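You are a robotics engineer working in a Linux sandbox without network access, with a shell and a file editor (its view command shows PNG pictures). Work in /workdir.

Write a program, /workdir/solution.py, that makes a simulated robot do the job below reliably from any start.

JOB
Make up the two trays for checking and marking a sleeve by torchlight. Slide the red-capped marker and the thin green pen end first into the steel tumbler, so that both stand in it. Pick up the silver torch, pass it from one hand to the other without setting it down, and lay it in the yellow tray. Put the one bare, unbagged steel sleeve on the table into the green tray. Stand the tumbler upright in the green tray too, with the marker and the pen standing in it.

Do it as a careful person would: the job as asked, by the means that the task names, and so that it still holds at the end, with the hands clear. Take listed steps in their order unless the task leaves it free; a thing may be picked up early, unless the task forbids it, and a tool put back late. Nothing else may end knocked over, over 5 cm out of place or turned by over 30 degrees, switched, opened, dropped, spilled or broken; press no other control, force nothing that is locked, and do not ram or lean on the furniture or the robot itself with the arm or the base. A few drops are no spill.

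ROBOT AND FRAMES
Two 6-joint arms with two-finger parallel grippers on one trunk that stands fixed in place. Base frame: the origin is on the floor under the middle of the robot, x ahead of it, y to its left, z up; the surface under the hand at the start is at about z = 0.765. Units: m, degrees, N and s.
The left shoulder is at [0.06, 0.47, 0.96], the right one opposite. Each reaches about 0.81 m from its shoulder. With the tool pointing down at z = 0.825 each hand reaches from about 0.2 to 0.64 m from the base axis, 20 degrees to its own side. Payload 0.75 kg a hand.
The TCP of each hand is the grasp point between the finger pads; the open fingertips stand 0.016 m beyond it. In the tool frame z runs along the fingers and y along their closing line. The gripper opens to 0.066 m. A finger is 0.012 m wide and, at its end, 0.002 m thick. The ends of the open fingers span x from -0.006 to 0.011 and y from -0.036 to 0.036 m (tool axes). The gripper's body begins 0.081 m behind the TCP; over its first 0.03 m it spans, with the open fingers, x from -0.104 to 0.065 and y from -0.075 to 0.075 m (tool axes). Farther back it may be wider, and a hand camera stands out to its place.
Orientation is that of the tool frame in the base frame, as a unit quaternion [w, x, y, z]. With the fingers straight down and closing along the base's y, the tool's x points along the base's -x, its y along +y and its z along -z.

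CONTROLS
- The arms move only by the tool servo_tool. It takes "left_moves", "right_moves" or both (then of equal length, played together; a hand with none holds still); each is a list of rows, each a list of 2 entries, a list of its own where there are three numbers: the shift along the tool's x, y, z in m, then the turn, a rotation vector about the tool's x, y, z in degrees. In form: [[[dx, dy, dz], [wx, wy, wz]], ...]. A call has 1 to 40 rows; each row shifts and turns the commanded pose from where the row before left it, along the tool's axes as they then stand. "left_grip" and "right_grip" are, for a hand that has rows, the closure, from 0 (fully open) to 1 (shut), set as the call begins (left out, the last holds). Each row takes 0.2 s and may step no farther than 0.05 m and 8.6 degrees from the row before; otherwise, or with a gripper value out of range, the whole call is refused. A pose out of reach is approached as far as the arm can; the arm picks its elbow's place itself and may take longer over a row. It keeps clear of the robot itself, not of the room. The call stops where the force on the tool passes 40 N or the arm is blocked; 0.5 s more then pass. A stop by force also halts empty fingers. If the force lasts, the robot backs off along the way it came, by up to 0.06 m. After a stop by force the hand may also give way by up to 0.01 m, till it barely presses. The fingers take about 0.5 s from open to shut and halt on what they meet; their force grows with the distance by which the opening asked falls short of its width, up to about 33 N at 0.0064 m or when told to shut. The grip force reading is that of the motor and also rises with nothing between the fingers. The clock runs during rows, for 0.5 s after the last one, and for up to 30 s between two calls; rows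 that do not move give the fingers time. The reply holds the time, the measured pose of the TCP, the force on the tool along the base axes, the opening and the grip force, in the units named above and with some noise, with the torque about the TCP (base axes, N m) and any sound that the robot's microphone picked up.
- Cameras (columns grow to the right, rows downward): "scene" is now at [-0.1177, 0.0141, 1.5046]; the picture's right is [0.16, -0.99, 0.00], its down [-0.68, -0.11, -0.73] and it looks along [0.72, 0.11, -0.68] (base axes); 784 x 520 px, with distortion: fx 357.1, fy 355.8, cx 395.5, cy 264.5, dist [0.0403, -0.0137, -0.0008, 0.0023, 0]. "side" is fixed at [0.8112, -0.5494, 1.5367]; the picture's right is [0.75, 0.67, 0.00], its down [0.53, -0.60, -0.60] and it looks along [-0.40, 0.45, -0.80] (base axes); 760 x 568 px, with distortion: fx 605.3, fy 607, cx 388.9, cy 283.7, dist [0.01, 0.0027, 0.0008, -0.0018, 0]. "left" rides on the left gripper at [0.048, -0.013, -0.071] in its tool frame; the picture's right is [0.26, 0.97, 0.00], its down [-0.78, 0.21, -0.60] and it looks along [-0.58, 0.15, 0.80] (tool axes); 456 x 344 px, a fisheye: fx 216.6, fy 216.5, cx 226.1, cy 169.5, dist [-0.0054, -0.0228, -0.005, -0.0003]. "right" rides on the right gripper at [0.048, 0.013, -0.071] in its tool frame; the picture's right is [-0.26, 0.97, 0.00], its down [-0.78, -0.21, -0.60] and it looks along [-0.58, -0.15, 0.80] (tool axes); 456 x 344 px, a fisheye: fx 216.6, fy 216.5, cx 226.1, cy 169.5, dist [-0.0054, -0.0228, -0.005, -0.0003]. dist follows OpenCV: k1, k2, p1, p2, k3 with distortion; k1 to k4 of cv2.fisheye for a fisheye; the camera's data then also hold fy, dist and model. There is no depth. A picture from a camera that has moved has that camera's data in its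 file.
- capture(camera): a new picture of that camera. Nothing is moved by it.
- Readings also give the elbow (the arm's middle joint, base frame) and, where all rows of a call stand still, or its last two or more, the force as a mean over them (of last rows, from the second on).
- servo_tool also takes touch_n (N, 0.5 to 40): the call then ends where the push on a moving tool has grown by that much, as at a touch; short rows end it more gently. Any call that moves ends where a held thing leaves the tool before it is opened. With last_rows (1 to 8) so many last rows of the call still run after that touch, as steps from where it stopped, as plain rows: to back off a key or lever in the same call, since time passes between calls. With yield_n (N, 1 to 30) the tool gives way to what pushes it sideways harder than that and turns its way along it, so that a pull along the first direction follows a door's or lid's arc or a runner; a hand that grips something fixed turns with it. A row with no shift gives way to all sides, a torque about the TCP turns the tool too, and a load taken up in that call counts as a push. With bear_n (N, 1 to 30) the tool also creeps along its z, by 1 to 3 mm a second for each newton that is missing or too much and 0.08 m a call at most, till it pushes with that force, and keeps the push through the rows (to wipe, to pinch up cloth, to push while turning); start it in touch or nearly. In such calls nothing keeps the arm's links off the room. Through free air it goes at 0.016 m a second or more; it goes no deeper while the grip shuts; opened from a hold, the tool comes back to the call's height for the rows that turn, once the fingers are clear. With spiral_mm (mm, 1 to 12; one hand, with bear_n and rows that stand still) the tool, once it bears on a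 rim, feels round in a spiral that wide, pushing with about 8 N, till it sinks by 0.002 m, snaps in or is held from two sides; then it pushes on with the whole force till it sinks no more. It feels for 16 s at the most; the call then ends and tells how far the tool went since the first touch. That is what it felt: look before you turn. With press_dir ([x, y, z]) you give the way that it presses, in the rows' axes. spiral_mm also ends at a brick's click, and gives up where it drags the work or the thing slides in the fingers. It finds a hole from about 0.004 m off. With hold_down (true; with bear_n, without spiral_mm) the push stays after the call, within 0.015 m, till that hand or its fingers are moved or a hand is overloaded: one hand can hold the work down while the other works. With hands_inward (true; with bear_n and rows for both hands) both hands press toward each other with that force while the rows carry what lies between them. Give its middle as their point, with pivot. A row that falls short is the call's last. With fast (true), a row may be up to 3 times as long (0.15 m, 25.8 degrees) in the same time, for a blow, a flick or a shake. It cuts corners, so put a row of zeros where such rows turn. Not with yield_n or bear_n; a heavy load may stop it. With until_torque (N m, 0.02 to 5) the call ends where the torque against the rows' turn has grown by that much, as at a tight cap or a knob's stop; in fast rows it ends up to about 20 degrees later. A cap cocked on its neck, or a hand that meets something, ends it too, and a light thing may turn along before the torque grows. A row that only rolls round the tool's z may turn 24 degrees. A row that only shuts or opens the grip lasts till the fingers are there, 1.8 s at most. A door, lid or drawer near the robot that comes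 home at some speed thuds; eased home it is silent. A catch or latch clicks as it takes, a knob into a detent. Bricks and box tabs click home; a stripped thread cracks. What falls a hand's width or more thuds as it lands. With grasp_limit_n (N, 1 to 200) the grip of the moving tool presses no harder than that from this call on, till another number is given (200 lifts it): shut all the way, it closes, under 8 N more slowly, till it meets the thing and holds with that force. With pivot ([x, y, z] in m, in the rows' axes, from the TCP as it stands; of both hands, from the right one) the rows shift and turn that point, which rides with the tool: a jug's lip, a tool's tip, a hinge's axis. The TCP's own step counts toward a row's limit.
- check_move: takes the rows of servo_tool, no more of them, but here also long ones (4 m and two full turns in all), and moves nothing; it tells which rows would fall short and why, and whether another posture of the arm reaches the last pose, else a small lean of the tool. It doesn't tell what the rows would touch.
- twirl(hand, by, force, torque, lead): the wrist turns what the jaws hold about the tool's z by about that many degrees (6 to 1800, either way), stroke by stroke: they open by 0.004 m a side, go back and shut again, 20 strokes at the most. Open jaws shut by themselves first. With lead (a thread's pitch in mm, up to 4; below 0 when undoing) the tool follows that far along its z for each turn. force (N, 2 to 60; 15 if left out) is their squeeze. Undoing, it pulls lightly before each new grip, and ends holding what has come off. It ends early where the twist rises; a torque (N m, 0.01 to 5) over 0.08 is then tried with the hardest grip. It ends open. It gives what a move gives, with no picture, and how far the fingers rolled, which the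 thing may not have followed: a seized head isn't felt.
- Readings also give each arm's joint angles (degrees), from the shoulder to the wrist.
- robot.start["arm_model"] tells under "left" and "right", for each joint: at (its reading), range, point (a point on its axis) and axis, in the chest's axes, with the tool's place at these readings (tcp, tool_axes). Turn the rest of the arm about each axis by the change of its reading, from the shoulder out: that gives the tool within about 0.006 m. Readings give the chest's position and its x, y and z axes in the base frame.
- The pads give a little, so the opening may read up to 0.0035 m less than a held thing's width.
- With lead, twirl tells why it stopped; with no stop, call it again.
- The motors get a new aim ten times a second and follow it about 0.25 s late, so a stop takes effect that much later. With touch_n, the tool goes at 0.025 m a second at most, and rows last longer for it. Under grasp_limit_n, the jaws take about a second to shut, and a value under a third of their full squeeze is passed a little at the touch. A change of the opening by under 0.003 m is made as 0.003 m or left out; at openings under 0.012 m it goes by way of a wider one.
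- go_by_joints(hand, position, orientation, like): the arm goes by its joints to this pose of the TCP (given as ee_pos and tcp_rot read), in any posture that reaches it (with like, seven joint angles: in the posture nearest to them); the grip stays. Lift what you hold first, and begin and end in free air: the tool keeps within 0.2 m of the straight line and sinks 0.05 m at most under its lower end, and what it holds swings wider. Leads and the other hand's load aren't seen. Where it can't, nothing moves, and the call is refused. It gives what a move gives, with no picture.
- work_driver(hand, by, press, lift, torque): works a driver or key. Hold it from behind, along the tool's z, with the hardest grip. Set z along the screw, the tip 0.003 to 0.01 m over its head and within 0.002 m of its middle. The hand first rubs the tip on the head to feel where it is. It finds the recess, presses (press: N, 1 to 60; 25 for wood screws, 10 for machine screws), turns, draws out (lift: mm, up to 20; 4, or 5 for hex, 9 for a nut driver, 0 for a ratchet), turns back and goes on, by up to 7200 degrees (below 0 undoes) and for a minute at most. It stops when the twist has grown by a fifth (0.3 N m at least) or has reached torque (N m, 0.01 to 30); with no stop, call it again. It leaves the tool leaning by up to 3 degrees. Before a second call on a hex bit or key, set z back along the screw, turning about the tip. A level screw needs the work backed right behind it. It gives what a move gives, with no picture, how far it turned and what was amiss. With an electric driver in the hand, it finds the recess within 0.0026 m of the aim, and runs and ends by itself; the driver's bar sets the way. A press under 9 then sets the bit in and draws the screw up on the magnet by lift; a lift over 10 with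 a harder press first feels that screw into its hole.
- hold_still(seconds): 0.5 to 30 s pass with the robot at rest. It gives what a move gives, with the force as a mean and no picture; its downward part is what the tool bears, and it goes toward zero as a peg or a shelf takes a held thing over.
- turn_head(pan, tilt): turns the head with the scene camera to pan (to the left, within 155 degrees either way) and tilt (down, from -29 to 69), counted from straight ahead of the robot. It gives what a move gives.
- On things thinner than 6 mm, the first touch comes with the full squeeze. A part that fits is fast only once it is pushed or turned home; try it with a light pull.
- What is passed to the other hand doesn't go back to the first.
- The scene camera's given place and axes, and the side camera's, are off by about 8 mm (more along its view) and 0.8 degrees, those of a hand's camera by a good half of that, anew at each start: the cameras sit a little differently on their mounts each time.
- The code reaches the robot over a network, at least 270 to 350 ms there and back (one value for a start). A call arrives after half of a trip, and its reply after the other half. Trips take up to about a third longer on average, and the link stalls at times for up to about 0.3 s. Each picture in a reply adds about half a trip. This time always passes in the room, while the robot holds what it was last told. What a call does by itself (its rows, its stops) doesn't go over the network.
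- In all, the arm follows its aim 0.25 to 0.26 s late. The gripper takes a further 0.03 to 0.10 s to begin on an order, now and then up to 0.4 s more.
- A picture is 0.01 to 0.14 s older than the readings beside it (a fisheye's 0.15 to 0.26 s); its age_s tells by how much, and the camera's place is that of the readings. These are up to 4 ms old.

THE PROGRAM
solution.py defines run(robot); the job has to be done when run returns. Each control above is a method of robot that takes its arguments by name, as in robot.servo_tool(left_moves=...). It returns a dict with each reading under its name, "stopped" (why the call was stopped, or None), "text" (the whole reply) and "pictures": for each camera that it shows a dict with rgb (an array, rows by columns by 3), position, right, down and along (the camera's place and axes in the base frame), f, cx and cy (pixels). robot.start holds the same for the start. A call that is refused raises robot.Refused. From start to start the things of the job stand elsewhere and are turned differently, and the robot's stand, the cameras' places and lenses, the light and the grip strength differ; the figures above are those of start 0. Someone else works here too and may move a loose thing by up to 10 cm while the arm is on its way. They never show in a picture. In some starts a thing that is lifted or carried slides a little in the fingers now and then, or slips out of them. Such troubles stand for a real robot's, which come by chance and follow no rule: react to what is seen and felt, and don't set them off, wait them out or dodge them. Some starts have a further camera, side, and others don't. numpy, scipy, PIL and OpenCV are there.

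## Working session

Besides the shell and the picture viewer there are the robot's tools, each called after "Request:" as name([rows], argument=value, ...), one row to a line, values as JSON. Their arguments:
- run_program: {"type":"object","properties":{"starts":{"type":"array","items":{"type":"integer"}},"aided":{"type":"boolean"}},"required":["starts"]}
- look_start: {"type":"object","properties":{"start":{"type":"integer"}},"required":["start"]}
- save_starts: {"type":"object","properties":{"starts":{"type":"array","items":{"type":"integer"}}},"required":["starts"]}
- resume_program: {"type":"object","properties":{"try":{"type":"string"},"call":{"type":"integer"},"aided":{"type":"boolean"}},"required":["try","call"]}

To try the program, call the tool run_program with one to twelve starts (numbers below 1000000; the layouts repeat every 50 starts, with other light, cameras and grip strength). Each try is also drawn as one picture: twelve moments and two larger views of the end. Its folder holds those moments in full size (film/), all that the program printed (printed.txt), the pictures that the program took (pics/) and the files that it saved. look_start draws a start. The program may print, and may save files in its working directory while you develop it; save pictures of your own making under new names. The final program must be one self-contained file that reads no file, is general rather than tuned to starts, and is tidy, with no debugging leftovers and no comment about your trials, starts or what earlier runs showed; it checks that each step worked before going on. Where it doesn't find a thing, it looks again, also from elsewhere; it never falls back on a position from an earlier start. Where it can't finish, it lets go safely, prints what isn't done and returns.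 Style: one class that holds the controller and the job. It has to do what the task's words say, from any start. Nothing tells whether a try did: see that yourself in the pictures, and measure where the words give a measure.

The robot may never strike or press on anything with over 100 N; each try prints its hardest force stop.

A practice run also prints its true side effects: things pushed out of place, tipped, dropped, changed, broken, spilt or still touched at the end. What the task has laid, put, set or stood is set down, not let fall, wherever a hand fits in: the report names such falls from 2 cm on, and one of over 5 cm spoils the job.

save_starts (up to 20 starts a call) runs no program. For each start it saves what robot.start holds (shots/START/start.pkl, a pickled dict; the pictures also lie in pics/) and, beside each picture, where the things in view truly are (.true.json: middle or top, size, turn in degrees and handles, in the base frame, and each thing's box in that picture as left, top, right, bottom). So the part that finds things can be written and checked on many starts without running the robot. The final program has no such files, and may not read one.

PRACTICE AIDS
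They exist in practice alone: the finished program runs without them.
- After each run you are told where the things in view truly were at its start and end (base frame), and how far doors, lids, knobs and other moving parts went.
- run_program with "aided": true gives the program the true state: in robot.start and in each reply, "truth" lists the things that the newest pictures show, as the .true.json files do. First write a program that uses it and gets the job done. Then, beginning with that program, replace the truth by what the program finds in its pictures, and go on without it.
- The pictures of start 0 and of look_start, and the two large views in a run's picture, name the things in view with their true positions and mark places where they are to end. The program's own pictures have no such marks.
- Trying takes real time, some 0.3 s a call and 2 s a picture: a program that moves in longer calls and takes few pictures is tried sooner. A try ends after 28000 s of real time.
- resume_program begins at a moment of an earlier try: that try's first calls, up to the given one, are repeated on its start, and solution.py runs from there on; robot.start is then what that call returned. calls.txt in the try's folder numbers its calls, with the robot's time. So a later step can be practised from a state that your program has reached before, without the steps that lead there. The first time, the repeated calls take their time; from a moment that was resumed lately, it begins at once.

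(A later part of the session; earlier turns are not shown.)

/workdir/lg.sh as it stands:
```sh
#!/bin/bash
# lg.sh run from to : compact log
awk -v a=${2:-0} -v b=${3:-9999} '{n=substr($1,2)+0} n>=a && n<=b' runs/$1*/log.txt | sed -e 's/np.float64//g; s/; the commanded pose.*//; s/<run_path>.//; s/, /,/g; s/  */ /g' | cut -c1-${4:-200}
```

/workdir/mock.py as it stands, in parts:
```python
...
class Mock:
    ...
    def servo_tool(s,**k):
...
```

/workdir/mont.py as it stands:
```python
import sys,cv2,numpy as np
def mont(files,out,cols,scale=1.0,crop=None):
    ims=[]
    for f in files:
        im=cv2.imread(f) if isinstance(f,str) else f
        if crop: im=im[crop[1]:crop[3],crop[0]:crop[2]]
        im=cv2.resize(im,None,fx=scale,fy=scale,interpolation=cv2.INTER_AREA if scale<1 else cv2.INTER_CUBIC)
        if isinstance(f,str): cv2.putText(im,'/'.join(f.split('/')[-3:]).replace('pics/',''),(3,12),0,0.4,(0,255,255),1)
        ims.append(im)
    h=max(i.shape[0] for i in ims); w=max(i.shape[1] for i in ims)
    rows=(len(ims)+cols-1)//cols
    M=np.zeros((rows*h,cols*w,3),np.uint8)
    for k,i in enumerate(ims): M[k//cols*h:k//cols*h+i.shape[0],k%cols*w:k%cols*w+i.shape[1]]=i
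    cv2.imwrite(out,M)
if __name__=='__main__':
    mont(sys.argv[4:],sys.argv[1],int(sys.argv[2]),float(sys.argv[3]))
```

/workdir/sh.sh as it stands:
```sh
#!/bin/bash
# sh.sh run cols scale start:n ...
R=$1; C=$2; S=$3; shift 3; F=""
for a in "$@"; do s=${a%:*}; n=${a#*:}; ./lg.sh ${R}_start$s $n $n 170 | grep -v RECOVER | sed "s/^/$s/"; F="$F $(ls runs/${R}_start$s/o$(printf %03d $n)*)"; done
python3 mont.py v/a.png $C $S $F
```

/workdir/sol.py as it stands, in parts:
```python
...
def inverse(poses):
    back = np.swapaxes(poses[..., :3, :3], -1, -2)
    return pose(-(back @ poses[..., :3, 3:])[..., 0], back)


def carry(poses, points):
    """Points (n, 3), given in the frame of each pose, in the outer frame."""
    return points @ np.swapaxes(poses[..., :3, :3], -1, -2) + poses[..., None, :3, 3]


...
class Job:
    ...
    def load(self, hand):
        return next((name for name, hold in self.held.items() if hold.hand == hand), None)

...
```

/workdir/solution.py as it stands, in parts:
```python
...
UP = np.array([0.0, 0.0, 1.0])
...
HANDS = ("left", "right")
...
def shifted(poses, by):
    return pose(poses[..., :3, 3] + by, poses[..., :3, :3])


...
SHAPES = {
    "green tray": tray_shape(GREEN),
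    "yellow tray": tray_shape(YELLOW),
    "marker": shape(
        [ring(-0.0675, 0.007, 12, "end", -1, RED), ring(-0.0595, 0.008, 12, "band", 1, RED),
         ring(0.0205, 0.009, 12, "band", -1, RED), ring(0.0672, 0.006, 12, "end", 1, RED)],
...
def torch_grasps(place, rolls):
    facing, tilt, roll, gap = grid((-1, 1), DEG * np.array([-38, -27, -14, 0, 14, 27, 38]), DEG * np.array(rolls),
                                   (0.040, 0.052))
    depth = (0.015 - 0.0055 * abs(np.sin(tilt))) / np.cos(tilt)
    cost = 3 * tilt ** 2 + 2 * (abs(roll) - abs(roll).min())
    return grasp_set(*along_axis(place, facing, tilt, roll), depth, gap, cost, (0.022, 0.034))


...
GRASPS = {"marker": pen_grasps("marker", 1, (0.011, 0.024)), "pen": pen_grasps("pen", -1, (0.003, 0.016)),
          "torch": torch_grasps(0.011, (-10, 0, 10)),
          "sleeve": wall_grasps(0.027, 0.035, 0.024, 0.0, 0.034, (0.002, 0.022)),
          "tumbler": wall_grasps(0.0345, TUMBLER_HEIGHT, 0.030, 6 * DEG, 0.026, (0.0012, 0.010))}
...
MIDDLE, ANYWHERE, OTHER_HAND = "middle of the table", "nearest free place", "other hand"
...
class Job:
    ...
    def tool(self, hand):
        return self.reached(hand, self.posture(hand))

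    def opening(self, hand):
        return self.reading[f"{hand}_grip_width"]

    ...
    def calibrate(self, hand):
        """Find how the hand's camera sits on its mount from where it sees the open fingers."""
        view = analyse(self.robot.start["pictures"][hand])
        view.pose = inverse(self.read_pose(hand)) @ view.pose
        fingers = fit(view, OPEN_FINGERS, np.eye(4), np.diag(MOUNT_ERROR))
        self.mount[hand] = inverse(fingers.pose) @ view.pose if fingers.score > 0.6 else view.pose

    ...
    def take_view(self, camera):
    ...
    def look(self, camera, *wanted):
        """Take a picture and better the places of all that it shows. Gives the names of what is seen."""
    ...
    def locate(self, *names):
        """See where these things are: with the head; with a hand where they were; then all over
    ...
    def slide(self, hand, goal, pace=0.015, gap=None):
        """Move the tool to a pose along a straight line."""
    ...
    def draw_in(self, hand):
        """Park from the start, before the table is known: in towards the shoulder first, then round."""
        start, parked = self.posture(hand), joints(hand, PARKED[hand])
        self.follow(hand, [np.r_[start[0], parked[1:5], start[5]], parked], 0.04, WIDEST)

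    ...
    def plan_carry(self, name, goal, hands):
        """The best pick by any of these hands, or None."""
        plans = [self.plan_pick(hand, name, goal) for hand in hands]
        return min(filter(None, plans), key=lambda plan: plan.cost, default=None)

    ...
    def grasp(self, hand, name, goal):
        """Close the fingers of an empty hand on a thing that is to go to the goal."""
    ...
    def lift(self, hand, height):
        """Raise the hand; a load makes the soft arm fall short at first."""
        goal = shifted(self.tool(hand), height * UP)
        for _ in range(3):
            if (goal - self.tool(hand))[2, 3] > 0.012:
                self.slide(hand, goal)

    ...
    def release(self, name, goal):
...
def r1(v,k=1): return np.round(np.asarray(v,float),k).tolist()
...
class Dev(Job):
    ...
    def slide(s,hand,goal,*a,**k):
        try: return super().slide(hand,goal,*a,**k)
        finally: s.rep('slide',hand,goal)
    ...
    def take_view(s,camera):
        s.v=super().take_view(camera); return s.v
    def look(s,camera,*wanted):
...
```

```bash
cd /workdir && ./lg.sh 020_start67 55 125 190; ./sh.sh 020 2 0.6 67:71 67:73 67:292 67:294
```

```text
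[55] slide left [0.407,0.222,0.785] err [0.3,0.3,-1.4] [0.3,-0.3,0.3] q [-38.0,32.0,100.0,6.0,49.0,59.0] F [2.9,-3.3,5.6] w 0.052 0.0
[55] pressed left [0.407,0.222,0.785] err [0.3,0.3,-1.4] [0.3,-0.3,0.3] q [-38.0,32.0,100.0,6.0,49.0,59.0] F [2.9,-3.3,5.6] w 0.052 0.0
[56] grip left 0 -> 0.026 21.1 F [-4.8,2.5,6.4]
[57] slide left [0.407,0.223,0.833] err [-0.2,0.8,-3.4] [0.0,0.6,-0.2] q [-38.0,27.0,99.0,5.0,56.0,61.0] F [-1.8,0.5,-12.8] w 0.026 21.3
[58] LOOK left () d [1.9,5.0,1.4] e [-1.3,1.3,-0.3]
[58] green tray ok [(0.47,0.46,0.7)] est-true [6.9,2.2,0.5] tilt 0
[58] marker MISS [] est-true [6.0,7.2,-0.8] tilt 100
[58] torch ok [(0.44,0.76,1.6),(0.34,0.75,0.7)] est-true [3.2,4.1,-1.1] tilt 1 held [-7.0,-0.2,-3.7] axis [1.0,-0.005,0.011]
[58] sleeve ok [(0.48,0.7,0.6)] est-true [2.2,-1.2,0.5] tilt 0
[58] pen MISS [] est-true [18.9,0.7,-0.4] tilt 109
[59] travel left [0.393,-0.083,0.838] err [-0.8,1.3,-1.9] [0.7,0.0,-0.0] q [-52.0,48.0,72.0,-58.0,34.0,-8.0] F [-11.2,14.9,3.7] w 0.026 21.0
[60] LOOK left () d [10.4,3.2,12.1] e [-0.9,-0.1,0.3]
[60] marker MISS [] est-true [5.8,8.2,-0.8] tilt 100
[60] torch ok [(0.48,0.76,1.1),(0.38,0.77,0.7)] est-true [4.1,-2.4,5.1] tilt 49 held [-8.8,0.6,-1.9] axis [1.0,-0.001,0.029]
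[60] sleeve ok [(0.61,0.7,3.6)] est-true [2.1,-0.4,0.5] tilt 0
[60] pen MISS [] est-true [18.8,1.7,-0.4] tilt 109
[60] plan_pick right torch yellow tray (4.06,'gap',0.04,'z',[-0.25,0.86,-0.44],'x',[-0.97,-0.23,0.1])
[61] travel right [0.406,-0.139,0.912] err [1.2,1.7,-7.9] [-0.1,1.0,0.0] q [22.0,30.0,101.0,73.0,69.0,-24.0] F [-13.4,-6.8,2.8] w 0.066 0.1
[62] LOOK right ('torch',) d [2.4,-0.4,7.1] e [2.2,-4.3,2.4]
[62] marker MISS [] est-true [5.6,8.0,-0.8] tilt 100
[62] tumbler MISS [(0.34,0.83,1.5),(0.26,0.85,0.6),(0.26,1.0,0.4),(0.12,1.0,1.2)] est-true [4.8,1.1,-0.5] tilt 0
[62] torch ok [(0.61,0.92,2.1)] est-true [3.6,-2.8,4.1] tilt 49 held [-8.8,0.6,-1.9] axis [1.0,-0.001,0.029]
[62] pen MISS [] est-true [18.6,1.6,-0.4] tilt 109
[62] plan_pick right torch yellow tray (3.1,'gap',0.04,'z',[-0.25,0.86,-0.44],'x',[-0.97,-0.23,0.1])
[63] grip right 0.04 -> 0.04 0.1 F [-9.3,-5.3,2.0]
[64] travel right [0.447,-0.145,0.874] err [-2.8,-0.4,0.3] [-0.1,0.3,0.2] q [20.0,39.0,93.0,71.0,70.0,-25.0] F [-16.1,-4.7,3.6] w 0.04 0.0
[65] slide right [0.439,-0.115,0.858] err [1.4,-0.5,2.1] [-0.0,-0.1,0.1] q [23.0,41.0,91.0,74.0,67.0,-25.0] F [-12.3,-6.5,5.4] w 0.04 0.0
[66] slide right [0.43,-0.084,0.843] err [-0.4,-0.3,-1.9] [0.1,-0.0,-0.2] q [27.0,44.0,90.0,77.0,64.0,-26.0] F [-13.4,-9.1,7.0] w 0.04 0.0
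[66] pressed right [0.43,-0.084,0.843] err [-0.4,-0.3,-1.9] [0.1,-0.0,-0.2] q [27.0,44.0,90.0,77.0,64.0,-26.0] F [-13.4,-9.1,7.0] w 0.04 0.0
[67] grip right 0 -> 0.0278 21.1 F [-14.1,-9.0,6.4]
[68] grip left 0.066 -> 0.066 0.0 F [0.8,-1.2,0.5]
[69] slide left [0.393,-0.034,0.886] err [-0.4,0.0,-0.8] [0.0,0.4,0.1] q [-48.0,37.0,84.0,-60.0,37.0,-4.0] F [12.7,-15.2,-7.1] w 0.066 0.1
[70] travel left [0.28,0.47,1.06] err [-1.8,2.0,6.4] [-0.6,-1.7,-0.2] q [1.0,-28.0,117.0,1.0,89.0,-1.0] F [11.3,1.0,5.2] w 0.066 0.2
[71] LOOK right () d [2.6,-0.3,6.7] e [2.2,-4.3,2.4]
[71] marker MISS [] est-true [5.6,8.0,-0.8] tilt 100
[71] torch ok [(0.62,0.42,1.2),(0.59,0.42,0.6)] est-true [0.5,-4.8,1.7] tilt 48 held [32.1,-0.4,6.5] axis [0.969,-0.011,0.246]
[71] pen MISS [] est-true [18.6,1.6,-0.4] tilt 109
[72] travel right [0.42,-0.282,0.851] err [1.4,0.3,6.6] [0.1,-0.1,-0.2] q [6.0,21.0,122.0,72.0,52.0,53.0] F [-11.5,-3.8,6.7] w 0.0255 20.6
[73] LOOK right ('yellow tray','torch') d [0.3,-2.5,8.0] e [-0.1,-4.5,2.8]
[73] yellow tray ok [(0.85,0.64,3.8)] est-true [12.3,1.4,0.5] tilt 0
[73] marker MISS [] est-true [6.4,8.9,-0.8] tilt 100
[73] torch ok [(0.16,0.38,3.0),(0.36,0.38,1.3)] est-true [-5.1,-3.4,40.0] tilt 105 held [37.1,-0.5,6.3] axis [1.0,0.004,0.022]
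[73] pen MISS [] est-true [19.5,2.7,-0.4] tilt 109
[74] travel right [0.545,-0.204,0.856] err [-3.0,1.7,-4.8] [0.2,0.2,0.6] q [25.0,38.0,77.0,17.0,51.0,114.0] F [2.0,1.2,-1.7] w 0.0 16.7
[74] RECOVER the right hand was stopped in row 14 (right hand): the held thing left the tool
[75] grip right 0.02 -> 0.02 0.0 F [5.4,2.0,1.6]
[76] slide right [0.535,-0.217,0.899] err [-2.0,1.4,-4.8] [-0.1,0.4,0.1] q [24.0,32.0,79.0,17.0,56.0,114.0] F [15.8,7.8,-4.4] w 0.02 0.0
[77] travel right [0.28,-0.47,1.06] err [-1.6,-2.0,7.9] [0.3,-1.6,-0.2] q [-0.0,-27.0,116.0,1.0,90.0,4.0] F [10.7,1.1,5.1] w 0.02 0.1
[78] grip right 0.066 -> 0.0655 0.1 F [7.9,1.5,2.5]
[79] LOOK scene ('torch','yellow tray') d [-13.1,1.9,0.3] e [-0.3,-0.5,0.1]
[79] green tray ok [(0.88,1.0,0.5)] 
[79] yellow tray ok [(-0.33,0.84,0.0),(0.78,0.69,2.9),(0.73,0.69,0.7),(0.77,0.69,0.7)] 
[79] marker ok [] 5.85 est-true [6.6,9.0,-0.8] tilt 100
[79] tumbler ok [(0.62,1.0,0.5)] est-true [5.7,2.2,-0.5] tilt 0
[79] torch MISS [(0.11,1.0,3.4),(0.16,1.0,1.6),(0.15,1.0,0.8),(0.09,1.0,0.9)] est-true [-1.4,7.7,-63.3] tilt 93
[79] sleeve ok [(0.58,1.0,0.4)] est-true [2.6,-0.2,0.5] tilt 0
[79] pen MISS [] 1.9 est-true [18.2,6.0,-2.3] tilt 109
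[80] travel right [0.449,-0.225,0.96] err [1.9,-1.3,-8.4] [0.0,1.3,-0.3] q [32.0,23.0,79.0,1.0,78.0,4.0] F [-15.4,-10.0,-1.6] w 0.0655 0.0
[81] LOOK right ('torch','torch') d [0.0,-2.8,3.3] e [-0.2,0.3,4.4]
[81] yellow tray ok [(0.65,0.76,0.9)] est-true [9.5,-3.3,0.5] tilt 0
[81] marker MISS [] est-true [6.4,8.9,-0.8] tilt 100
[81] torch MISS [(0.13,1.0,1.6),(0.19,0.57,2.6),(0.15,0.57,1.2),(0.02,0.8,1.1)] est-true [-1.4,7.7,-63.3] tilt 93
[81] sleeve ok [(0.66,0.99,0.5)] est-true [2.5,-0.3,0.5] tilt 0
[81] pen MISS [] est-true [18.0,5.8,-2.3] tilt 109
[82] travel right [0.489,-0.145,0.92] err [0.3,0.5,-1.4] [-0.0,0.4,0.1] q [37.0,41.0,55.0,0.0,84.0,9.0] F [-20.9,-16.9,-4.9] w 0.0655 0.0
[83] LOOK right ('torch','torch') d [0.8,-3.2,2.8] e [-0.0,0.4,4.4]
[83] yellow tray ok [(0.66,0.48,1.1)] est-true [8.3,-3.2,0.5] tilt 0
[83] marker MISS [] 0.0 est-true [6.3,8.8,-0.8] tilt 100
[83] tumbler ok [(0.48,0.39,0.4)] est-true [5.5,2.0,-0.5] tilt 0
[83] torch MISS [(0.1,0.95,2.5),(0.16,0.63,1.3),(0.13,0.78,0.7),(0.11,0.92,1.6)] est-true [-1.4,7.7,-63.3] tilt 93
[83] sleeve ok [(0.61,0.63,0.7)] est-true [2.5,-0.4,0.5] tilt 0
[83] pen ok [] 2.52 est-true [4.7,-3.7,2.3] tilt 109
[84] travel right [0.28,-0.47,1.06] err [-4.4,1.8,4.9] [-0.1,-1.8,0.4] q [1.0,-28.0,117.0,-0.0,90.0,5.0] F [10.8,2.1,5.6] w 0.0655 0.1
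[85] LOOK scene ('torch',) d [-12.2,0.7,0.5] e [-0.2,-0.4,0.1]
[85] green tray ok [(0.88,1.0,0.5)] 
[85] yellow tray ok [(0.62,1.0,2.2)] 
[85] marker ok [] 5.81 est-true [6.3,8.8,-0.8] tilt 100
[85] tumbler ok [(0.61,1.0,0.5)] est-true [5.4,2.0,-0.5] tilt 0
[85] torch MISS [(0.25,0.36,0.0),(0.25,0.4,0.0),(0.23,0.24,0.0),(0.13,0.68,1.8)] 
[85] sleeve ok [(0.58,1.0,0.4)] est-true [2.4,-0.4,0.5] tilt 0
[85] pen ok [] 2.05 est-true [-9.6,0.4,2.3] tilt 109
[87] LOOK scene ('torch',) d [-11.2,0.3,0.3] e [0.1,-0.3,-0.1]
[87] green tray ok [(0.84,1.0,0.4)] 
[87] yellow tray ok [(0.62,1.0,1.2)] 
[87] marker ok [] 6.06 est-true [6.2,8.9,-0.8] tilt 100
[87] tumbler ok [(0.62,1.0,0.3)] est-true [5.4,2.0,-0.5] tilt 0
[87] torch MISS [(0.17,1.0,0.9),(0.09,0.65,0.7),(0.09,0.57,1.5),(0.06,0.78,1.2)] 
[87] sleeve ok [(0.53,1.0,0.4)] est-true [2.5,-0.4,0.5] tilt 0
[87] pen ok [] 3.45 est-true [-9.7,0.4,2.3] tilt 109
[89] LOOK scene ('torch',) d [-10.4,-0.3,0.0] e [-0.2,-0.3,0.1]
[89] green tray ok [(0.88,1.0,1.1)] 
[89] yellow tray ok [(0.65,1.0,0.8)] 
[89] marker ok [] 6.04 est-true [6.1,8.8,-0.8] tilt 100
[89] tumbler ok [(0.64,1.0,0.4)] est-true [5.3,2.0,-0.5] tilt 0
[89] torch MISS [(0.26,0.24,0.0),(0.24,0.23,0.0),(0.22,0.19,0.0),(0.17,0.16,0.0)] 
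[89] sleeve ok [(0.54,1.0,0.6)] est-true [2.4,-0.4,0.5] tilt 0
[89] pen MISS [] 1.85 est-true [-9.7,0.3,2.3] tilt 109
[90] travel left [0.278,0.159,1.01] err [3.7,0.8,-3.8] [-0.4,1.1,0.4] q [-55.0,5.0,95.0,1.0,80.0,-1.0] F [-8.1,11.8,-3.4] w 0.066 0.0
[91] LOOK left ('torch',) d [-1.0,1.5,2.6] e [-1.1,2.0,-0.8]
[91] marker MISS [] est-true [6.1,8.8,-0.8] tilt 100
[91] torch ok [(0.13,0.61,0.8),(0.28,0.81,0.8),(0.18,0.83,0.9),(0.47,0.81,0.1)] est-true [-269.1,268.8,-63.3] tilt 93
[91] sleeve ok [(0.51,1.0,0.6)] est-true [2.4,-0.5,0.5] tilt 0
[91] pen MISS [] est-true [-9.7,0.3,2.3] tilt 109
[91] plan_pick right torch yellow tray (4.93,'gap',0.04,'z',[0.17,0.19,-0.97],'x',[0.06,-0.98,-0.19])
[91] plan_pick right torch yellow tray (4.93,'gap',0.04,'z',[0.17,0.19,-0.97],'x',[0.06,-0.98,-0.19])
[92] travel right [0.212,0.018,0.892] err [5.5,1.1,-2.3] [0.3,0.9,-0.2] q [75.0,27.0,86.0,-7.0,53.0,-10.0] F [1.7,4.7,6.0] w 0.0655 0.0
[93] LOOK right ('torch',) d [2.2,-2.8,1.9] e [-1.2,-0.5,4.1]
[93] marker MISS [] est-true [6.1,8.8,-0.8] tilt 100
[93] torch ok [(0.15,1.0,1.7),(0.26,1.0,1.5),(0.12,0.72,0.8),(0.35,1.0,0.3)] est-true [-283.9,408.3,-63.3] tilt 93
[93] sleeve ok [(0.64,1.0,0.9)] est-true [2.4,-0.3,0.5] tilt 0
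[93] pen MISS [] est-true [-9.7,0.3,2.3] tilt 109
[93] plan_pick right torch yellow tray None
[93] RECOVER the right hand finds no grasp of the torch
[94] grip left 0.066 -> 0.066 0.0 F [-3.1,6.2,0.6]
[95] slide left [0.283,0.158,1.055] err [-0.3,0.8,1.0] [0.3,0.4,-0.2] q [-55.0,5.0,86.0,1.0,90.0,-1.0] F [0.6,-0.4,-9.2] w 0.066 0.2
[96] grip right 0.066 -> 0.0655 0.0 F [0.5,-0.5,4.3]
[97] slide right [0.209,0.008,0.935] err [0.1,1.4,1.3] [-0.2,0.1,0.1] q [75.0,23.0,84.0,-6.0,60.0,-10.0] F [0.9,0.4,-9.0] w 0.0655 0.0
[98] travel left [0.28,0.47,1.06] err [-0.8,-1.2,4.4] [0.2,-0.8,-0.2] q [-2.0,-27.0,115.0,2.0,91.0,-3.0] F [11.3,-1.4,5.1] w 0.066 0.0
[99] travel right [0.28,-0.47,1.06] err [-3.1,-1.5,3.7] [-0.1,-1.2,-0.3] q [0.0,-28.0,116.0,-0.0,90.0,5.0] F [10.9,1.6,6.3] w 0.0655 0.1
[101] LOOK scene ('torch','yellow tray') d [-10.8,0.2,-0.0] e [-0.2,-0.3,0.1]
[101] green tray ok [(0.89,1.0,0.6)] 
[101] yellow tray ok [(0.64,1.0,0.4)] 
[101] marker ok [] 5.89 est-true [6.2,8.8,-0.8] tilt 100
[101] tumbler ok [(0.62,1.0,0.3)] est-true [5.4,1.9,-0.5] tilt 0
[101] torch MISS [(0.22,1.0,2.3),(0.03,1.0,1.1),(0.01,1.0,0.8),(0.04,1.0,0.9)] est-true [-283.9,408.4,-63.3] tilt 93
[101] sleeve ok [(0.57,1.0,0.4)] est-true [2.4,-0.3,0.5] tilt 0
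[101] pen MISS [] 1.48 est-true [-9.7,0.3,2.3] tilt 109
[102] travel left [0.223,0.241,0.96] err [-0.3,-0.1,-1.9] [-0.2,0.9,0.1] q [-55.0,-11.0,122.0,1.0,69.0,-7.0] F [0.7,0.4,5.7] w 0.066 0.0
[103] LOOK left ('torch','torch') d [-2.2,0.1,1.9] e [-1.1,1.9,-0.4]
[103] marker MISS [] est-true [6.2,8.8,-0.8] tilt 100
[103] torch MISS [(0.14,1.0,2.4),(0.06,1.0,0.8),(0.03,1.0,1.2),(0.02,1.0,1.0)] est-true [-283.9,408.4,-63.3] tilt 93
[103] pen MISS [] est-true [-9.7,0.3,2.3] tilt 109
[104] travel left [0.343,0.281,0.96] err [-0.0,-2.0,-1.7] [0.2,-0.1,-0.2] q [-35.0,0.0,110.0,3.0,70.0,13.0] F [-10.7,8.3,-3.6] w 0.066 0.1
[105] LOOK left ('torch','torch') d [-1.7,1.3,2.6] e [-1.5,1.0,-0.2]
[105] green tray ok [(0.84,0.58,1.0)] est-true [6.9,3.1,0.5] tilt 0
[105] marker MISS [] est-true [6.5,8.3,-0.8] tilt 100
[105] torch MISS [(0.14,1.0,2.2),(0.13,0.34,1.8),(0.09,0.55,0.7),(0.05,0.69,0.3)] est-true [-283.5,408.2,-63.3] tilt 93
[105] pen MISS [] est-true [-9.4,-0.1,2.3] tilt 109
[106] travel left [0.28,0.47,1.06] err [-0.5,0.6,3.8] [-0.2,-1.0,-0.4] q [-1.0,-27.0,115.0,2.0,90.0,-2.0] F [11.9,-1.1,3.9] w 0.066 0.0
[107] LOOK scene ('torch',) d [-11.2,0.2,-1.0] e [-0.2,-0.4,0.0]
[107] green tray ok [(0.88,1.0,0.6)] 
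[107] yellow tray ok [(0.65,1.0,0.5)] 
[107] marker ok [] 5.87 est-true [6.6,8.3,-0.8] tilt 100
[107] tumbler ok [(0.62,1.0,0.3)] est-true [5.8,1.5,-0.5] tilt 0
[107] torch MISS [(0.25,0.29,0.0),(0.21,0.27,0.0),(0.18,0.2,0.0),(0.16,0.42,0.0)] 
[107] sleeve ok [(0.57,1.0,0.3)] est-true [2.6,-0.5,0.5] tilt 0
[107] pen MISS [] 1.38 est-true [-9.3,-0.1,2.3] tilt 109
[109] LOOK scene ('torch',) d [-10.8,-0.9,-1.5] e [0.1,-0.4,-0.0]
[109] green tray ok [(0.84,1.0,0.4)] 
[109] yellow tray ok [(0.63,1.0,0.9)] 
[109] marker ok [] 5.99 est-true [6.6,8.3,-0.8] tilt 100
[109] tumbler ok [(0.66,1.0,0.4)] est-true [5.7,1.5,-0.5] tilt 0
[109] torch MISS [(0.16,1.0,1.9),(0.11,0.65,0.7),(0.08,0.65,0.8),(0.06,0.77,1.2)] 
[109] sleeve ok [(0.54,1.0,0.5)] est-true [2.6,-0.5,0.5] tilt 0
[109] pen ok [] 3.41 est-true [19.5,1.9,-0.4] tilt 109
[111] LOOK scene ('torch',) d [-10.9,-1.1,-2.0] e [-0.3,-0.5,0.1]
[111] green tray ok [(0.88,1.0,1.0)] 
[111] yellow tray ok [(0.66,1.0,0.8)] 
[111] marker ok [] 6.04 est-true [6.6,8.3,-0.8] tilt 100
[111] tumbler ok [(0.64,1.0,0.4)] est-true [5.8,1.5,-0.5] tilt 0
[111] torch MISS [(0.22,0.21,0.0),(0.19,0.34,0.0),(0.18,0.19,0.0),(0.13,0.65,0.9)] 
[111] sleeve ok [(0.58,1.0,0.6)] est-true [2.6,-0.5,0.5] tilt 0
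[111] pen MISS [] 1.48 est-true [19.6,2.0,-0.4] tilt 109
[112] travel left [0.278,0.159,1.01] err [4.3,0.7,-3.9] [0.0,0.8,0.1] q [-55.0,6.0,94.0,1.0,81.0,-1.0] F [-7.5,12.7,-3.7] w 0.066 0.0
[113] LOOK left ('torch',) d [-1.3,1.8,1.0] e [-1.2,1.9,-0.7]
[113] marker MISS [] est-true [6.5,8.4,-0.8] tilt 100
[113] torch ok [(0.19,0.59,0.6),(0.33,0.74,1.0),(0.24,0.83,0.9),(0.52,0.74,0.1)] est-true [-268.2,263.6,-63.3] tilt 93
[113] sleeve ok [(0.52,1.0,0.7)] est-true [2.6,-0.5,0.5] tilt 0
[113] pen MISS [] est-true [19.5,2.0,-0.4] tilt 109
[113] plan_pick right torch yellow tray (4.92,'gap',0.04,'z',[0.17,0.19,-0.97],'x',[0.05,-0.98,-0.19])
[113] plan_pick right torch yellow tray (4.92,'gap',0.04,'z',[0.17,0.19,-0.97],'x',[0.05,-0.98,-0.19])
[114] travel right [0.212,0.013,0.892] err [-1.6,-0.3,-4.6] [-0.2,1.2,0.4] q [75.0,26.0,88.0,-7.0,53.0,-9.0] F [-2.2,-12.6,0.8] w 0.0655 0.1
[115] LOOK right ('torch',) d [3.1,-2.4,1.1] e [-1.3,-0.5,4.2]
[115] marker MISS [] est-true [6.4,8.3,-0.8] tilt 100
[115] torch ok [(0.21,1.0,2.9),(0.26,1.0,2.1),(0.18,0.65,0.2),(0.37,1.0,0.2)] est-true [-287.0,401.7,-63.3] tilt 93
[115] sleeve ok [(0.63,1.0,0.5)] est-true [2.5,-0.5,0.5] tilt 0
[115] pen MISS [] est-true [19.4,2.0,-0.4] tilt 109
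[115] plan_pick right torch yellow tray None
[115] RECOVER the right hand finds no grasp of the torch
[116] grip left 0.066 -> 0.066 0.1 F [-1.9,3.3,0.1]
[117] slide left [0.284,0.157,1.055] err [-1.8,1.2,-0.9] [0.1,0.3,-0.1] q [-55.0,5.0,85.0,1.0,90.0,-1.0] F [0.0,-0.6,-9.1] w 0.066 0.1
[118] grip right 0.066 -> 0.0655 0.1 F [-1.8,-8.6,1.6]
[119] slide right [0.204,0.005,0.936] err [1.5,-1.5,0.0] [-0.0,0.1,-0.2] q [76.0,21.0,86.0,-6.0,59.0,-10.0] F [1.0,1.0,-8.7] w 0.0655 0.0
[120] travel left [0.28,0.47,1.06] err [-0.0,-0.6,3.2] [0.5,-0.7,-0.1] q [-2.0,-27.0,115.0,3.0,91.0,-3.0] F [11.6,-1.3,5.6] w 0.066 0.1
[121] travel right [0.28,-0.47,1.06] err [-0.9,0.8,5.1] [-0.1,-1.2,0.4] q [1.0,-27.0,116.0,-0.0,90.0,5.0] F [11.0,2.0,5.9] w 0.0655 0.2
[123] LOOK scene ('torch','yellow tray') d [-13.6,-1.2,-4.5] e [-0.2,-0.7,0.2]
[123] green tray ok [(0.88,1.0,0.6)] 
[123] yellow tray ok [(0.66,1.0,1.2)] 
[123] marker ok [] 5.96 est-true [6.4,8.4,-0.8] tilt 100
[123] tumbler ok [(0.62,1.0,0.5)] est-true [5.6,1.6,-0.5] tilt 0
[123] torch MISS [(0.22,1.0,3.0),(0.05,1.0,1.9),(0.02,1.0,1.0),(-0.0,1.0,1.0)] est-true [-287.1,401.7,-63.3] tilt 93
[123] sleeve ok [(0.59,1.0,0.4)] est-true [2.4,-0.5,0.5] tilt 0
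[123] pen MISS [] 1.58 est-true [-9.4,-0.1,2.3] tilt 109
[124] travel left [0.221,0.235,0.96] err [1.0,-1.4,0.7] [-0.7,0.6,0.1] q [-56.0,-10.0,121.0,1.0,69.0,-7.0] F [0.6,0.2,6.9] w 0.066 0.1
[125] LOOK left ('torch','torch') d [-2.3,0.4,1.0] e [-1.1,1.8,-0.3]
[125] marker MISS [] est-true [6.4,8.4,-0.8] tilt 100
[125] torch MISS [(0.12,1.0,1.1),(0.05,1.0,1.0),(0.04,1.0,1.3),(0.02,1.0,0.8)] est-true [-287.1,401.7,-63.3] tilt 93
[125] pen MISS [] est-true [-9.4,-0.1,2.3] tilt 109
67[71] LOOK right () d [2.6,-0.3,6.7] e [2.2,-4.3,2.4]
67[71] marker MISS [] est-true [5.6,8.0,-0.8] tilt 100
67[71] torch ok [(0.62,0.42,1.2),(0.59,0.42,0.6)] est-true [0.5,-4.8,1.7] tilt 48 held [32.1,-0.4,6.5] axis [0.969,-0.011,0.246]
67[71] pen MISS [] est-true [18.6,1.6,-0.4] tilt 109
67[73] LOOK right ('yellow tray','torch') d [0.3,-2.5,8.0] e [-0.1,-4.5,2.8]
67[73] yellow tray ok [(0.85,0.64,3.8)] est-true [12.3,1.4,0.5] tilt 0
67[73] marker MISS [] est-true [6.4,8.9,-0.8] tilt 100
67[73] torch ok [(0.16,0.38,3.0),(0.36,0.38,1.3)] est-true [-5.1,-3.4,40.0] tilt 105 held [37.1,-0.5,6.3] axis [1.0,0.004,0.022]
67[73] pen MISS [] est-true [19.5,2.7,-0.4] tilt 109
67[292] LOOK scene ('pen','tumbler') d [-7.7,-8.6,-10.8] e [-0.0,-0.7,0.7]
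67[292] green tray ok [(0.83,0.78,0.8)] 
67[292] yellow tray ok [(0.62,1.0,0.7)] 
67[292] marker ok [] 6.65 est-true [-8.4,7.4,-2.4] tilt 99
67[292] tumbler ok [(0.58,1.0,0.6)] est-true [-0.8,1.4,-0.5] tilt 0
67[292] torch MISS [(0.23,1.0,3.1),(0.06,1.0,1.6)] est-true [-260.5,155.9,-63.3] tilt 93
67[292] sleeve ok [(0.75,1.0,1.1)] est-true [6.6,1.4,0.5] tilt 0
67[292] pen MISS [(-0.26,0.95,0.0)] est-true [157.8,-38.6,-65.0] tilt 119
67[294] LOOK left ('pen','pen') d [-1.3,1.9,2.9] e [-1.9,0.5,-0.3]
67[294] green tray ok [(0.93,0.58,0.7)] est-true [5.5,1.1,0.5] tilt 0
67[294] marker ok [] 9.48 est-true [-7.9,7.4,-2.4] tilt 99
67[294] tumbler ok [(0.49,0.89,1.2)] est-true [-0.2,1.5,-0.5] tilt 0
67[294] pen ok [(0.41,0.75,3.5)] est-true [145.9,-46.8,-65.0] tilt 119
67[294] plan_pick left pen tumbler None
67[294] plan_pick right pen tumbler None
67[294] plan_pick left pen middle of the table None
67[294] plan_pick right pen middle of the table None
```

View /workdir/v/a.png

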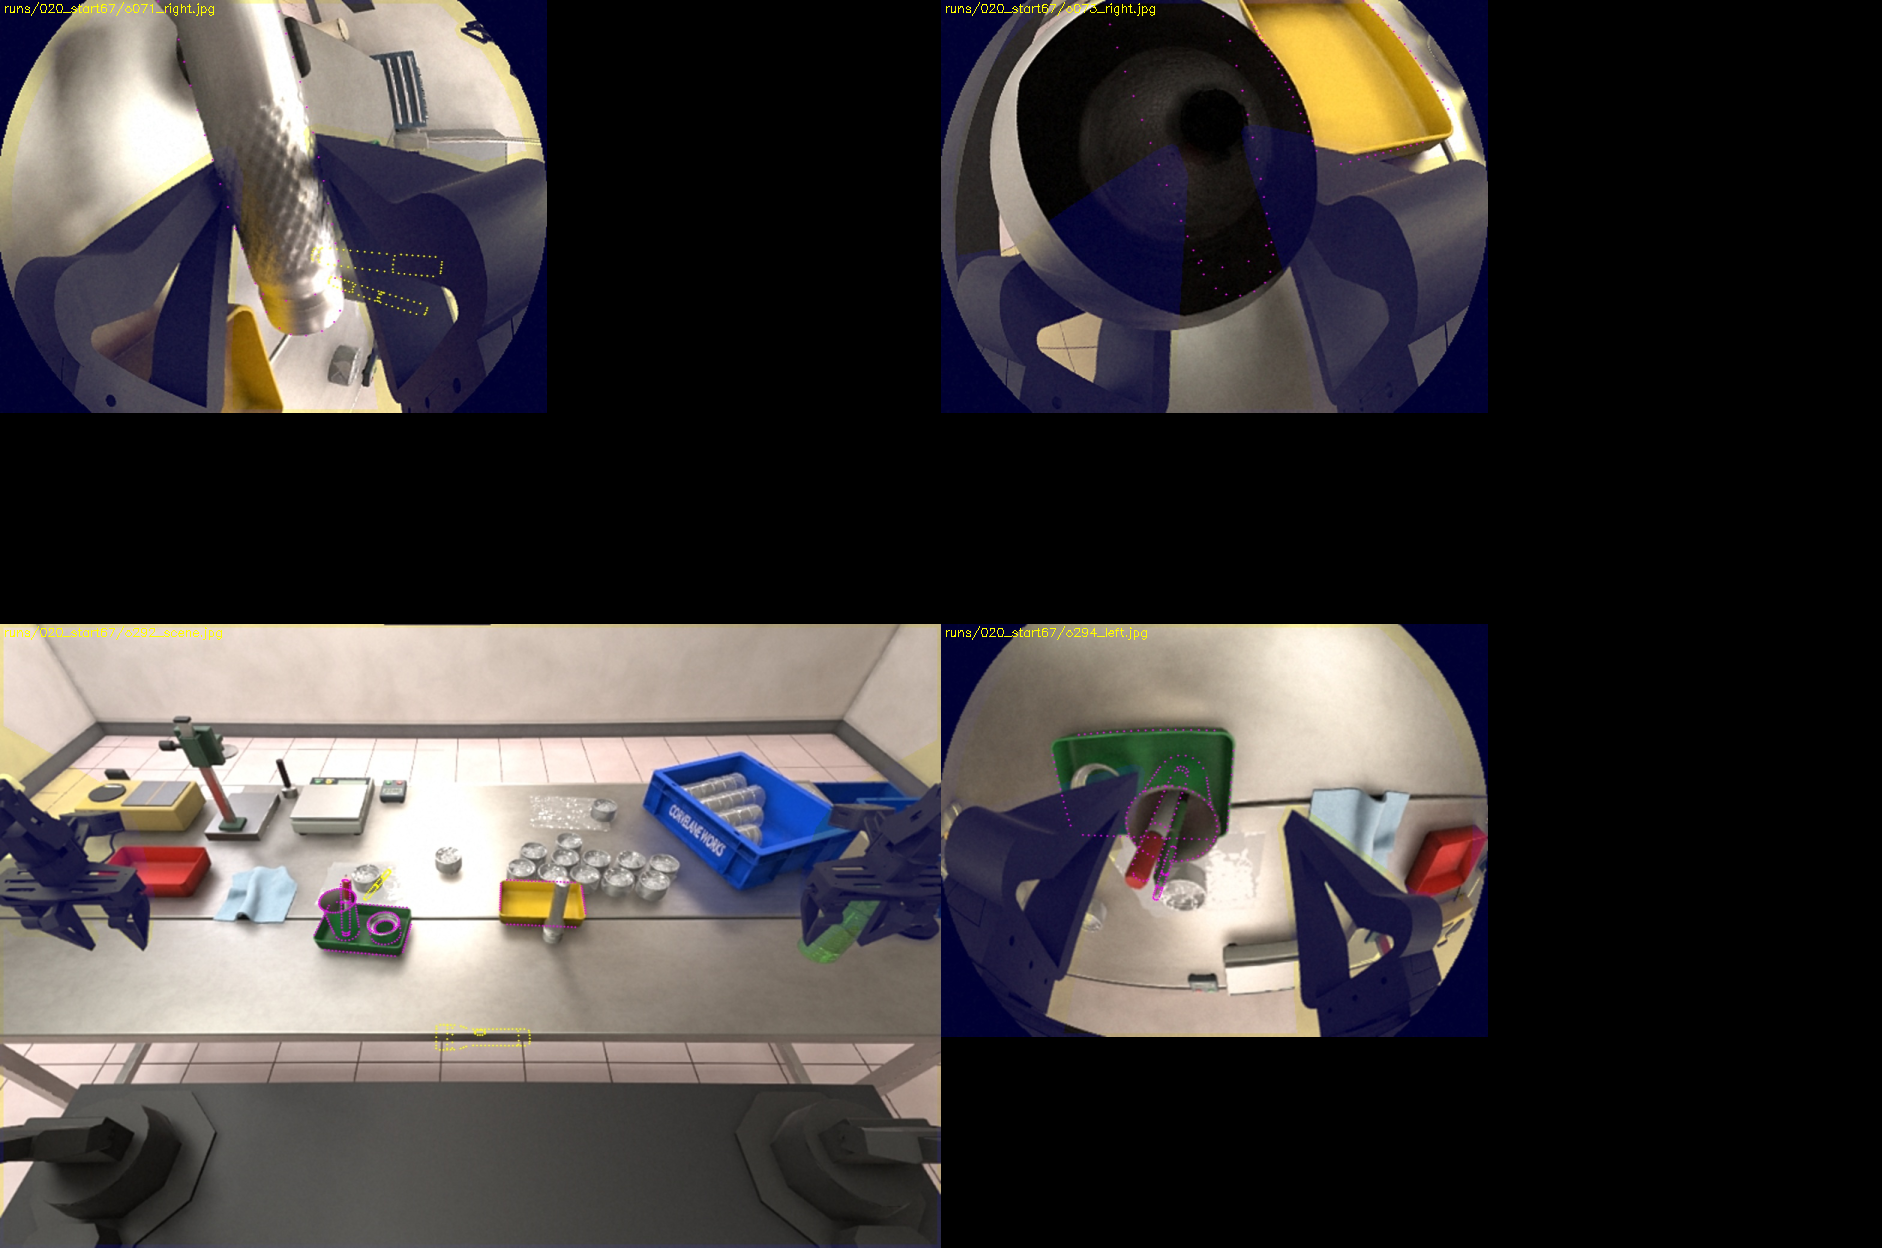

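```bash
cd /workdir && cat rp.py && ls runs | cut -d_ -f1 | uniq -c && cat > tw.py <<'EOF'
import sys,glob,pickle,numpy as np
from rp import *
import sol
for run in sys.argv[1:]:
  for d in sorted(glob.glob(f'runs/{run}_start*')):
    try: R=pickle.load(open(d+'/rec.pkl','rb'))
    except Exception as e: continue
    out=[]
    for r in R:
        b=pickle.loads(r['before'])
        if 'torch' in b['held'] and r['camera']==b['held']['torch'].hand and 'torch' in r['at']:
            h=b['held']['torch']; hand=h.hand
            p=sol.inverse(r['tool'][hand])@r['at']['torch']
            s=h.seat
            ang=np.degrees(np.arctan2(p[2,2],abs(p[0,2]))-np.arctan2(s[2,2],abs(s[0,2])))
            place=sol.carry(sol.inverse(p),np.array([[0.003,0,0]]))[0,2]
            T=r['truth'].get('torch'); e=np.linalg.norm(r['at']['torch'][:3,3]-T['centre'])*1000 if T else -1
            out.append(f"{hand[0]}{place*1000:.0f}/{ang:.0f}°/{e:.0f}")
            F=b.get('reading',{}).get(hand+'_grasp_force')
    print(d[5:],F,' '.join(out))
EOF
python tw.py 016 017 018 020 2>&1 | tail -60
```

```text
"""replay helpers"""
from ev0 import *
import sol,os,types
class Unp(pickle.Unpickler): pass
def runs(pat): return sorted(d for p in pat.split(',') for d in glob.glob(f'runs/{p}*') if os.path.exists(d+'/rec.pkl'))
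def recs(d):
    R=pickle.load(open(d+'/rec.pkl','rb')); F=sorted(f for f in glob.glob(d+'/pics/*.png') if '/000_' not in f); F.sort(key=lambda f:int(f.split('/')[-1].split('_')[0]))
    C=[int(l.split()[0]) for l in open(d+'/calls.txt') if l.strip().endswith('capture')]; F=dict(zip(C,F))
    for r in R:
        f=F[r['n']]
        assert r['camera'] in f,(r['n'],f); r['file']=f; r['run']=d[5:]
    return R
def picture(r): return dict(r['pic'],rgb=cv2.imread(r['file'])[...,::-1].copy())
def true_pose(n,t,like=None):
    c=np.array(t['centre'])
    if n in PENS:
        if c[2]<0.78: return resting(SHAPES[n],*c[:2],t['yaw']*DEG)
        return None
    if n=='torch': return resting(SHAPES[n],*c[:2],t['yaw']*DEG,TABLE+.002*(c[2]>9)) if c[2]<.79 else None
    h=SHAPES[n].walls[-1,0]/2
    return resting(SHAPES[n],*c[:2],t['yaw']*DEG,TABLE if c[2]-h<.7665 else c[2]-h) if c[2]-h<.772 and t['tilt']<5 else None
class Fake:
    Refused=Exception
    def __init__(s,r): s.r=r; s.start=pickle.loads(r['before']).get('reading') or pickle.load(open('shots/0/start.pkl','rb'))
    def capture(s,camera): return {'pictures':{camera:picture(s.r)}}
def job_at(r,cls=Job):
    j=cls(Fake(r))
    for k,v in pickle.loads(r['before']).items(): setattr(j,k,v)
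    return j

def pic_of(d,n):
    F=sorted(f for f in glob.glob(d+'/pics/*.png') if '/000_' not in f); F.sort(key=lambda f:int(f.split('/')[-1].split('_')[0]))
    C=[int(l.split()[0]) for l in open(d+'/calls.txt') if l.strip().endswith('capture')]
    return dict(zip(C,F))[n]
      1 003
      3 004
      1 005
      1 006
      2 007
     12 008
      1 009
      6 010
      2 011
     12 012
      1 013
      6 014
      1 015
      1 016
      1 017
      1 018
      1 019
     12 020
Traceback (most recent call last):
  File "/workdir/tw.py", line 20, in <module>
    print(d[5:],F,' '.join(out))
                ^
NameError: name 'F' is not defined
```

```bash
cd /workdir && sed -i 's/    out=\[\]/    out=[];F=None/' tw.py && sed -i 's/s=h.seat/s=getattr(h,"seat",None)\n            if s is None: s=h.pose if not out or out[-1][0]!=hand[0] else s0\n            s0=s/' tw.py && python tw.py 008 010 012 014 020 2>&1 | tail -60
```

```text
008_start51 None 
008_start52 None 
008_start53 None 
008_start54 None 
008_start55 None 
008_start56 None 
008_start57 None 
008_start58 None 
008_start59 None 
008_start60 None 
008_start61 None 
008_start62 None 
010_start50 32.7 l11/-1°/3 l11/-1°/5 r-38/-1°/11 r-42/-1°/10
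010_start52 32.8 l7/-0°/5 l7/0°/15 l-1/2°/17 r11/0°/2 r11/1°/2 r11/1°/3 r11/1°/2 r10/-1°/4
010_start62 0.0 l9/-0°/3 l5/-1°/10 l3/-1°/11 l3/-1°/9 l3/-1°/9 l3/-1°/2 l3/-1°/2 l3/-1°/2 l3/-1°/2 l3/-1°/8 l3/-1°/8 l3/-1°/3 l3/-1°/2 l3/-1°/1005 l3/-1°/982 l3/-1°/934 l3/-1°/903 l3/-1°/881 l3/-1°/1004 l3/-1°/990 l3/-1°/990
010_start71 32.1 l9/0°/6 l9/-0°/14 r-22/-1°/7 r-22/-1°/5 r-22/-1°/6 r-22/-1°/4 r-22/-1°/4 r-22/-1°/5 r-22/-1°/4 r-22/-1°/9
010_start81 30.8 r9/-2°/13 l13/0°/3 l16/-0°/3 r-22/1°/9 r-21/-1°/7
010_start89 None 
012_start51 33.5 l11/1°/4 l8/1°/6 r-25/-1°/3 r-25/-2°/10
012_start53 32.8 l12/1°/4 l12/1°/5 r-24/0°/6 r-27/0°/10
012_start54 31.6 l10/2°/3 l7/1°/6 r-23/-3°/5 r-23/-4°/10
012_start55 32.4 l11/-0°/2 l9/0°/4 r-24/1°/7 r-24/1°/6
012_start56 20.6 l15/1°/2 l17/1°/6 r-27/1°/5 r-26/0°/7
012_start57 33.0 l12/2°/5 l8/6°/10 r-27/5°/4 r-26/2°/9
012_start58 33.2 l12/2°/4 l16/2°/7 r-25/-1°/6 r-29/0°/7
012_start59 26.2 l9/-0°/2 l9/0°/2 r-26/0°/5 r-26/-0°/8
012_start60 20.8 l12/1°/2 l11/1°/2 r-24/-2°/5 r-26/-2°/10 r-26/-3°/11
012_start61 33.1 l15/-1°/5 l18/-3°/2 r-26/-3°/7 r-26/-3°/9
012_start62 20.5 l9/0°/4 l9/0°/1 r-27/1°/5 r-27/-3°/8
012_start63 25.8 l9/1°/3 l8/4°/4 r-30/2°/7 r-28/1°/10
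014_start54 31.8 l9/2°/4 l8/2°/7 r-26/-1°/6 r-24/-1°/10
014_start57 33.2 l12/-2°/4 l14/1°/8 r-27/3°/5 r-27/1°/7
014_start58 31.0 l10/-1°/9 l20/1°/7 r-32/-1°/3 r-33/3°/6
014_start59 26.2 l9/-0°/3 l7/0°/2 r-26/-2°/4 r-26/-1°/8
014_start62 20.5 l11/-0°/3 l11/-0°/3 r-26/1°/5 r-24/0°/11
014_start84 23.3 l10/2°/3 l3/30°/30 l-0/-0°/26 l11/1°/5 l10/1°/8 r-22/-1°/4 r-22/-1°/6
020_start64 33.5 l11/0°/5 l11/0°/3 r-27/1°/8 r-27/3°/5
020_start65 32.2 l11/1°/4 l8/2°/8 r-26/-2°/6 r-24/-3°/9
020_start66 32.6 l11/-0°/5 l12/1°/6 r-24/0°/8 r-23/-3°/10
020_start67 20.6 l10/1°/5 l12/2°/7 r-30/0°/5 r-34/-13°/40
020_start68 32.1 l13/1°/2 l13/1°/3 r-29/-2°/8 r-27/-3°/7
020_start69 32.8 l11/-0°/8 l12/1°/6 r-29/-1°/4 r-28/-1°/7 r-27/-1°/8
020_start70 33.3 l11/2°/2 l10/2°/6 r-22/-2°/6 r-22/-3°/8 r-22/-3°/11
020_start72 27.1 l12/1°/3 l10/-0°/8 r-23/-3°/11 r-24/-3°/10
020_start73 27.7 l14/0°/2 l12/1°/5 r-28/0°/4 r-28/1°/8
020_start74 33.2 l5/0°/8 l5/-0°/6 r-29/0°/3 r-28/-3°/9
020_start75 32.7 l12/0°/5 l15/1°/4 r-20/0°/6 r-29/1°/11
020_start76 33.3 l11/3°/3 l12/3°/1 r-27/-3°/4 r-26/-4°/8
```

```bash
cd /workdir && cat exp_tail.py; cat build.sh; cat ed.py; cat > exp2.py <<'EOF'

def run(robot):
    j=Dev(robot)
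    try:
        for h in HANDS: j.calibrate(h)
        for h in HANDS: j.draw_in(h)
        j.locate(*SHAPES)
        for place in (-0.026,-0.012,0.018):
            g=torch_grasps(place,(0,)); g.cost=g.cost+20*(abs(g.poses[:,2,2])>0.1); GRASPS['torch']=g
            j.locate('torch')
            p=j.plan_carry('torch',OTHER_HAND,HANDS); hand=p.hand
            j.robot.servo_tool(**{hand+'_moves':[[[0,0,0],[0,0,0]]]},grasp_limit_n=200)
            j.grasp(hand,'torch',OTHER_HAND); down=j.tool(hand); j.lift(hand,0.025); j.look(hand)
            print('place',place,'seen',round(float(carry(inverse(j.held['torch'].pose),np.array([[.003,0,0]]))[0,2]),4),j.robot.truth['torch'].get('tilt'),j.robot.truth['torch']['centre'])
            c0=np.array(j.robot.truth['torch']['centre']); t0=j.robot.truth['torch']['tilt']
            for F in (20,17,14,12,10,8,6.5,5,4,3,2):
                j.reading=j.robot.servo_tool(**{hand+'_moves':[[[0,0,0],[0,0,0]]]*5,hand+'_grip':1.0},grasp_limit_n=F)
                j.take_view(hand); T=j.robot.truth['torch']
                print('  F',F,j.reading[hand+'_grasp_force'],j.opening(hand),'tilt',T['tilt'],r1((T['centre']-c0)*1000))
                if abs(T['tilt']-t0)>4: break
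            j.slide(hand,shifted(down,0.002*UP),0.008); j.held['torch'].pose=j.held['torch'].seat; j.release('torch',ANYWHERE)
    except Exception: print(traceback.format_exc()[-900:])
EOF
./build.sh dev; cat exp2.py >> solution.py
```

```text
# ---- experiment
import glob,json
def restore(robot,d,n):
    j=Dev(robot); R={r['n']:r for r in pickle.load(open(f'/workdir/runs/{d}/rec.pkl','rb'))}
    for k,v in pickle.loads(R[n]['before']).items():
        if k!='reading': setattr(j,k,v)
    P={}
    for h in HANDS:
        f=f'/workdir/runs/{d}/pics/000_{h}.'; p=json.load(open(f+'json')); p={k:np.array(v) if isinstance(v,list) else v for k,v in p.items()}; p['rgb']=cv2.imread(f+'png')[...,::-1].copy(); P[h]=p
    j.robot.start=dict(robot.start,pictures=P); j.lens=P; j.robot.n=n
    return j
def run(robot):
    j=restore(robot,*RESUME)
    try: experiment(j)
    except Exception: j.log(traceback.format_exc()); print(traceback.format_exc()[-700:])
    pickle.dump(j.rec,open('rec.pkl','wb'))
#!/bin/bash
# build.sh [dev]
cd /workdir; cat src/a_base.py src/b_shapes.py src/c_vision.py src/d_arms.py src/e_job.py > sol.py
if [ "$1" = dev ]; then cat sol.py src/z_dev.py > solution.py; elif [ "$1" = final ]; then cp sol.py solution.py; fi
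def sub(f,a,b,c=1):
    f={'A':'src/a_base.py','B':'src/b_shapes.py','V':'src/c_vision.py','D':'src/d_arms.py','J':'src/e_job.py','Z':'src/z_dev.py'}.get(f,f)
    s=open(f).read(); assert s.count(a)>=1,(f,a); assert c==0 or s.count(a)==1,('many',a); open(f,'w').write(s.replace(a,b))
def cut(f,start,end,new):
    f={'A':'src/a_base.py','B':'src/b_shapes.py','V':'src/c_vision.py','D':'src/d_arms.py','J':'src/e_job.py','Z':'src/z_dev.py'}.get(f,f)
    s=open(f).read(); assert s.count(start)==1,(start,s.count(start)); i=s.index(start); j=s.index(end,i+len(start)) if end else len(s); open(f,'w').write(s[:i]+new+s[j:])
```

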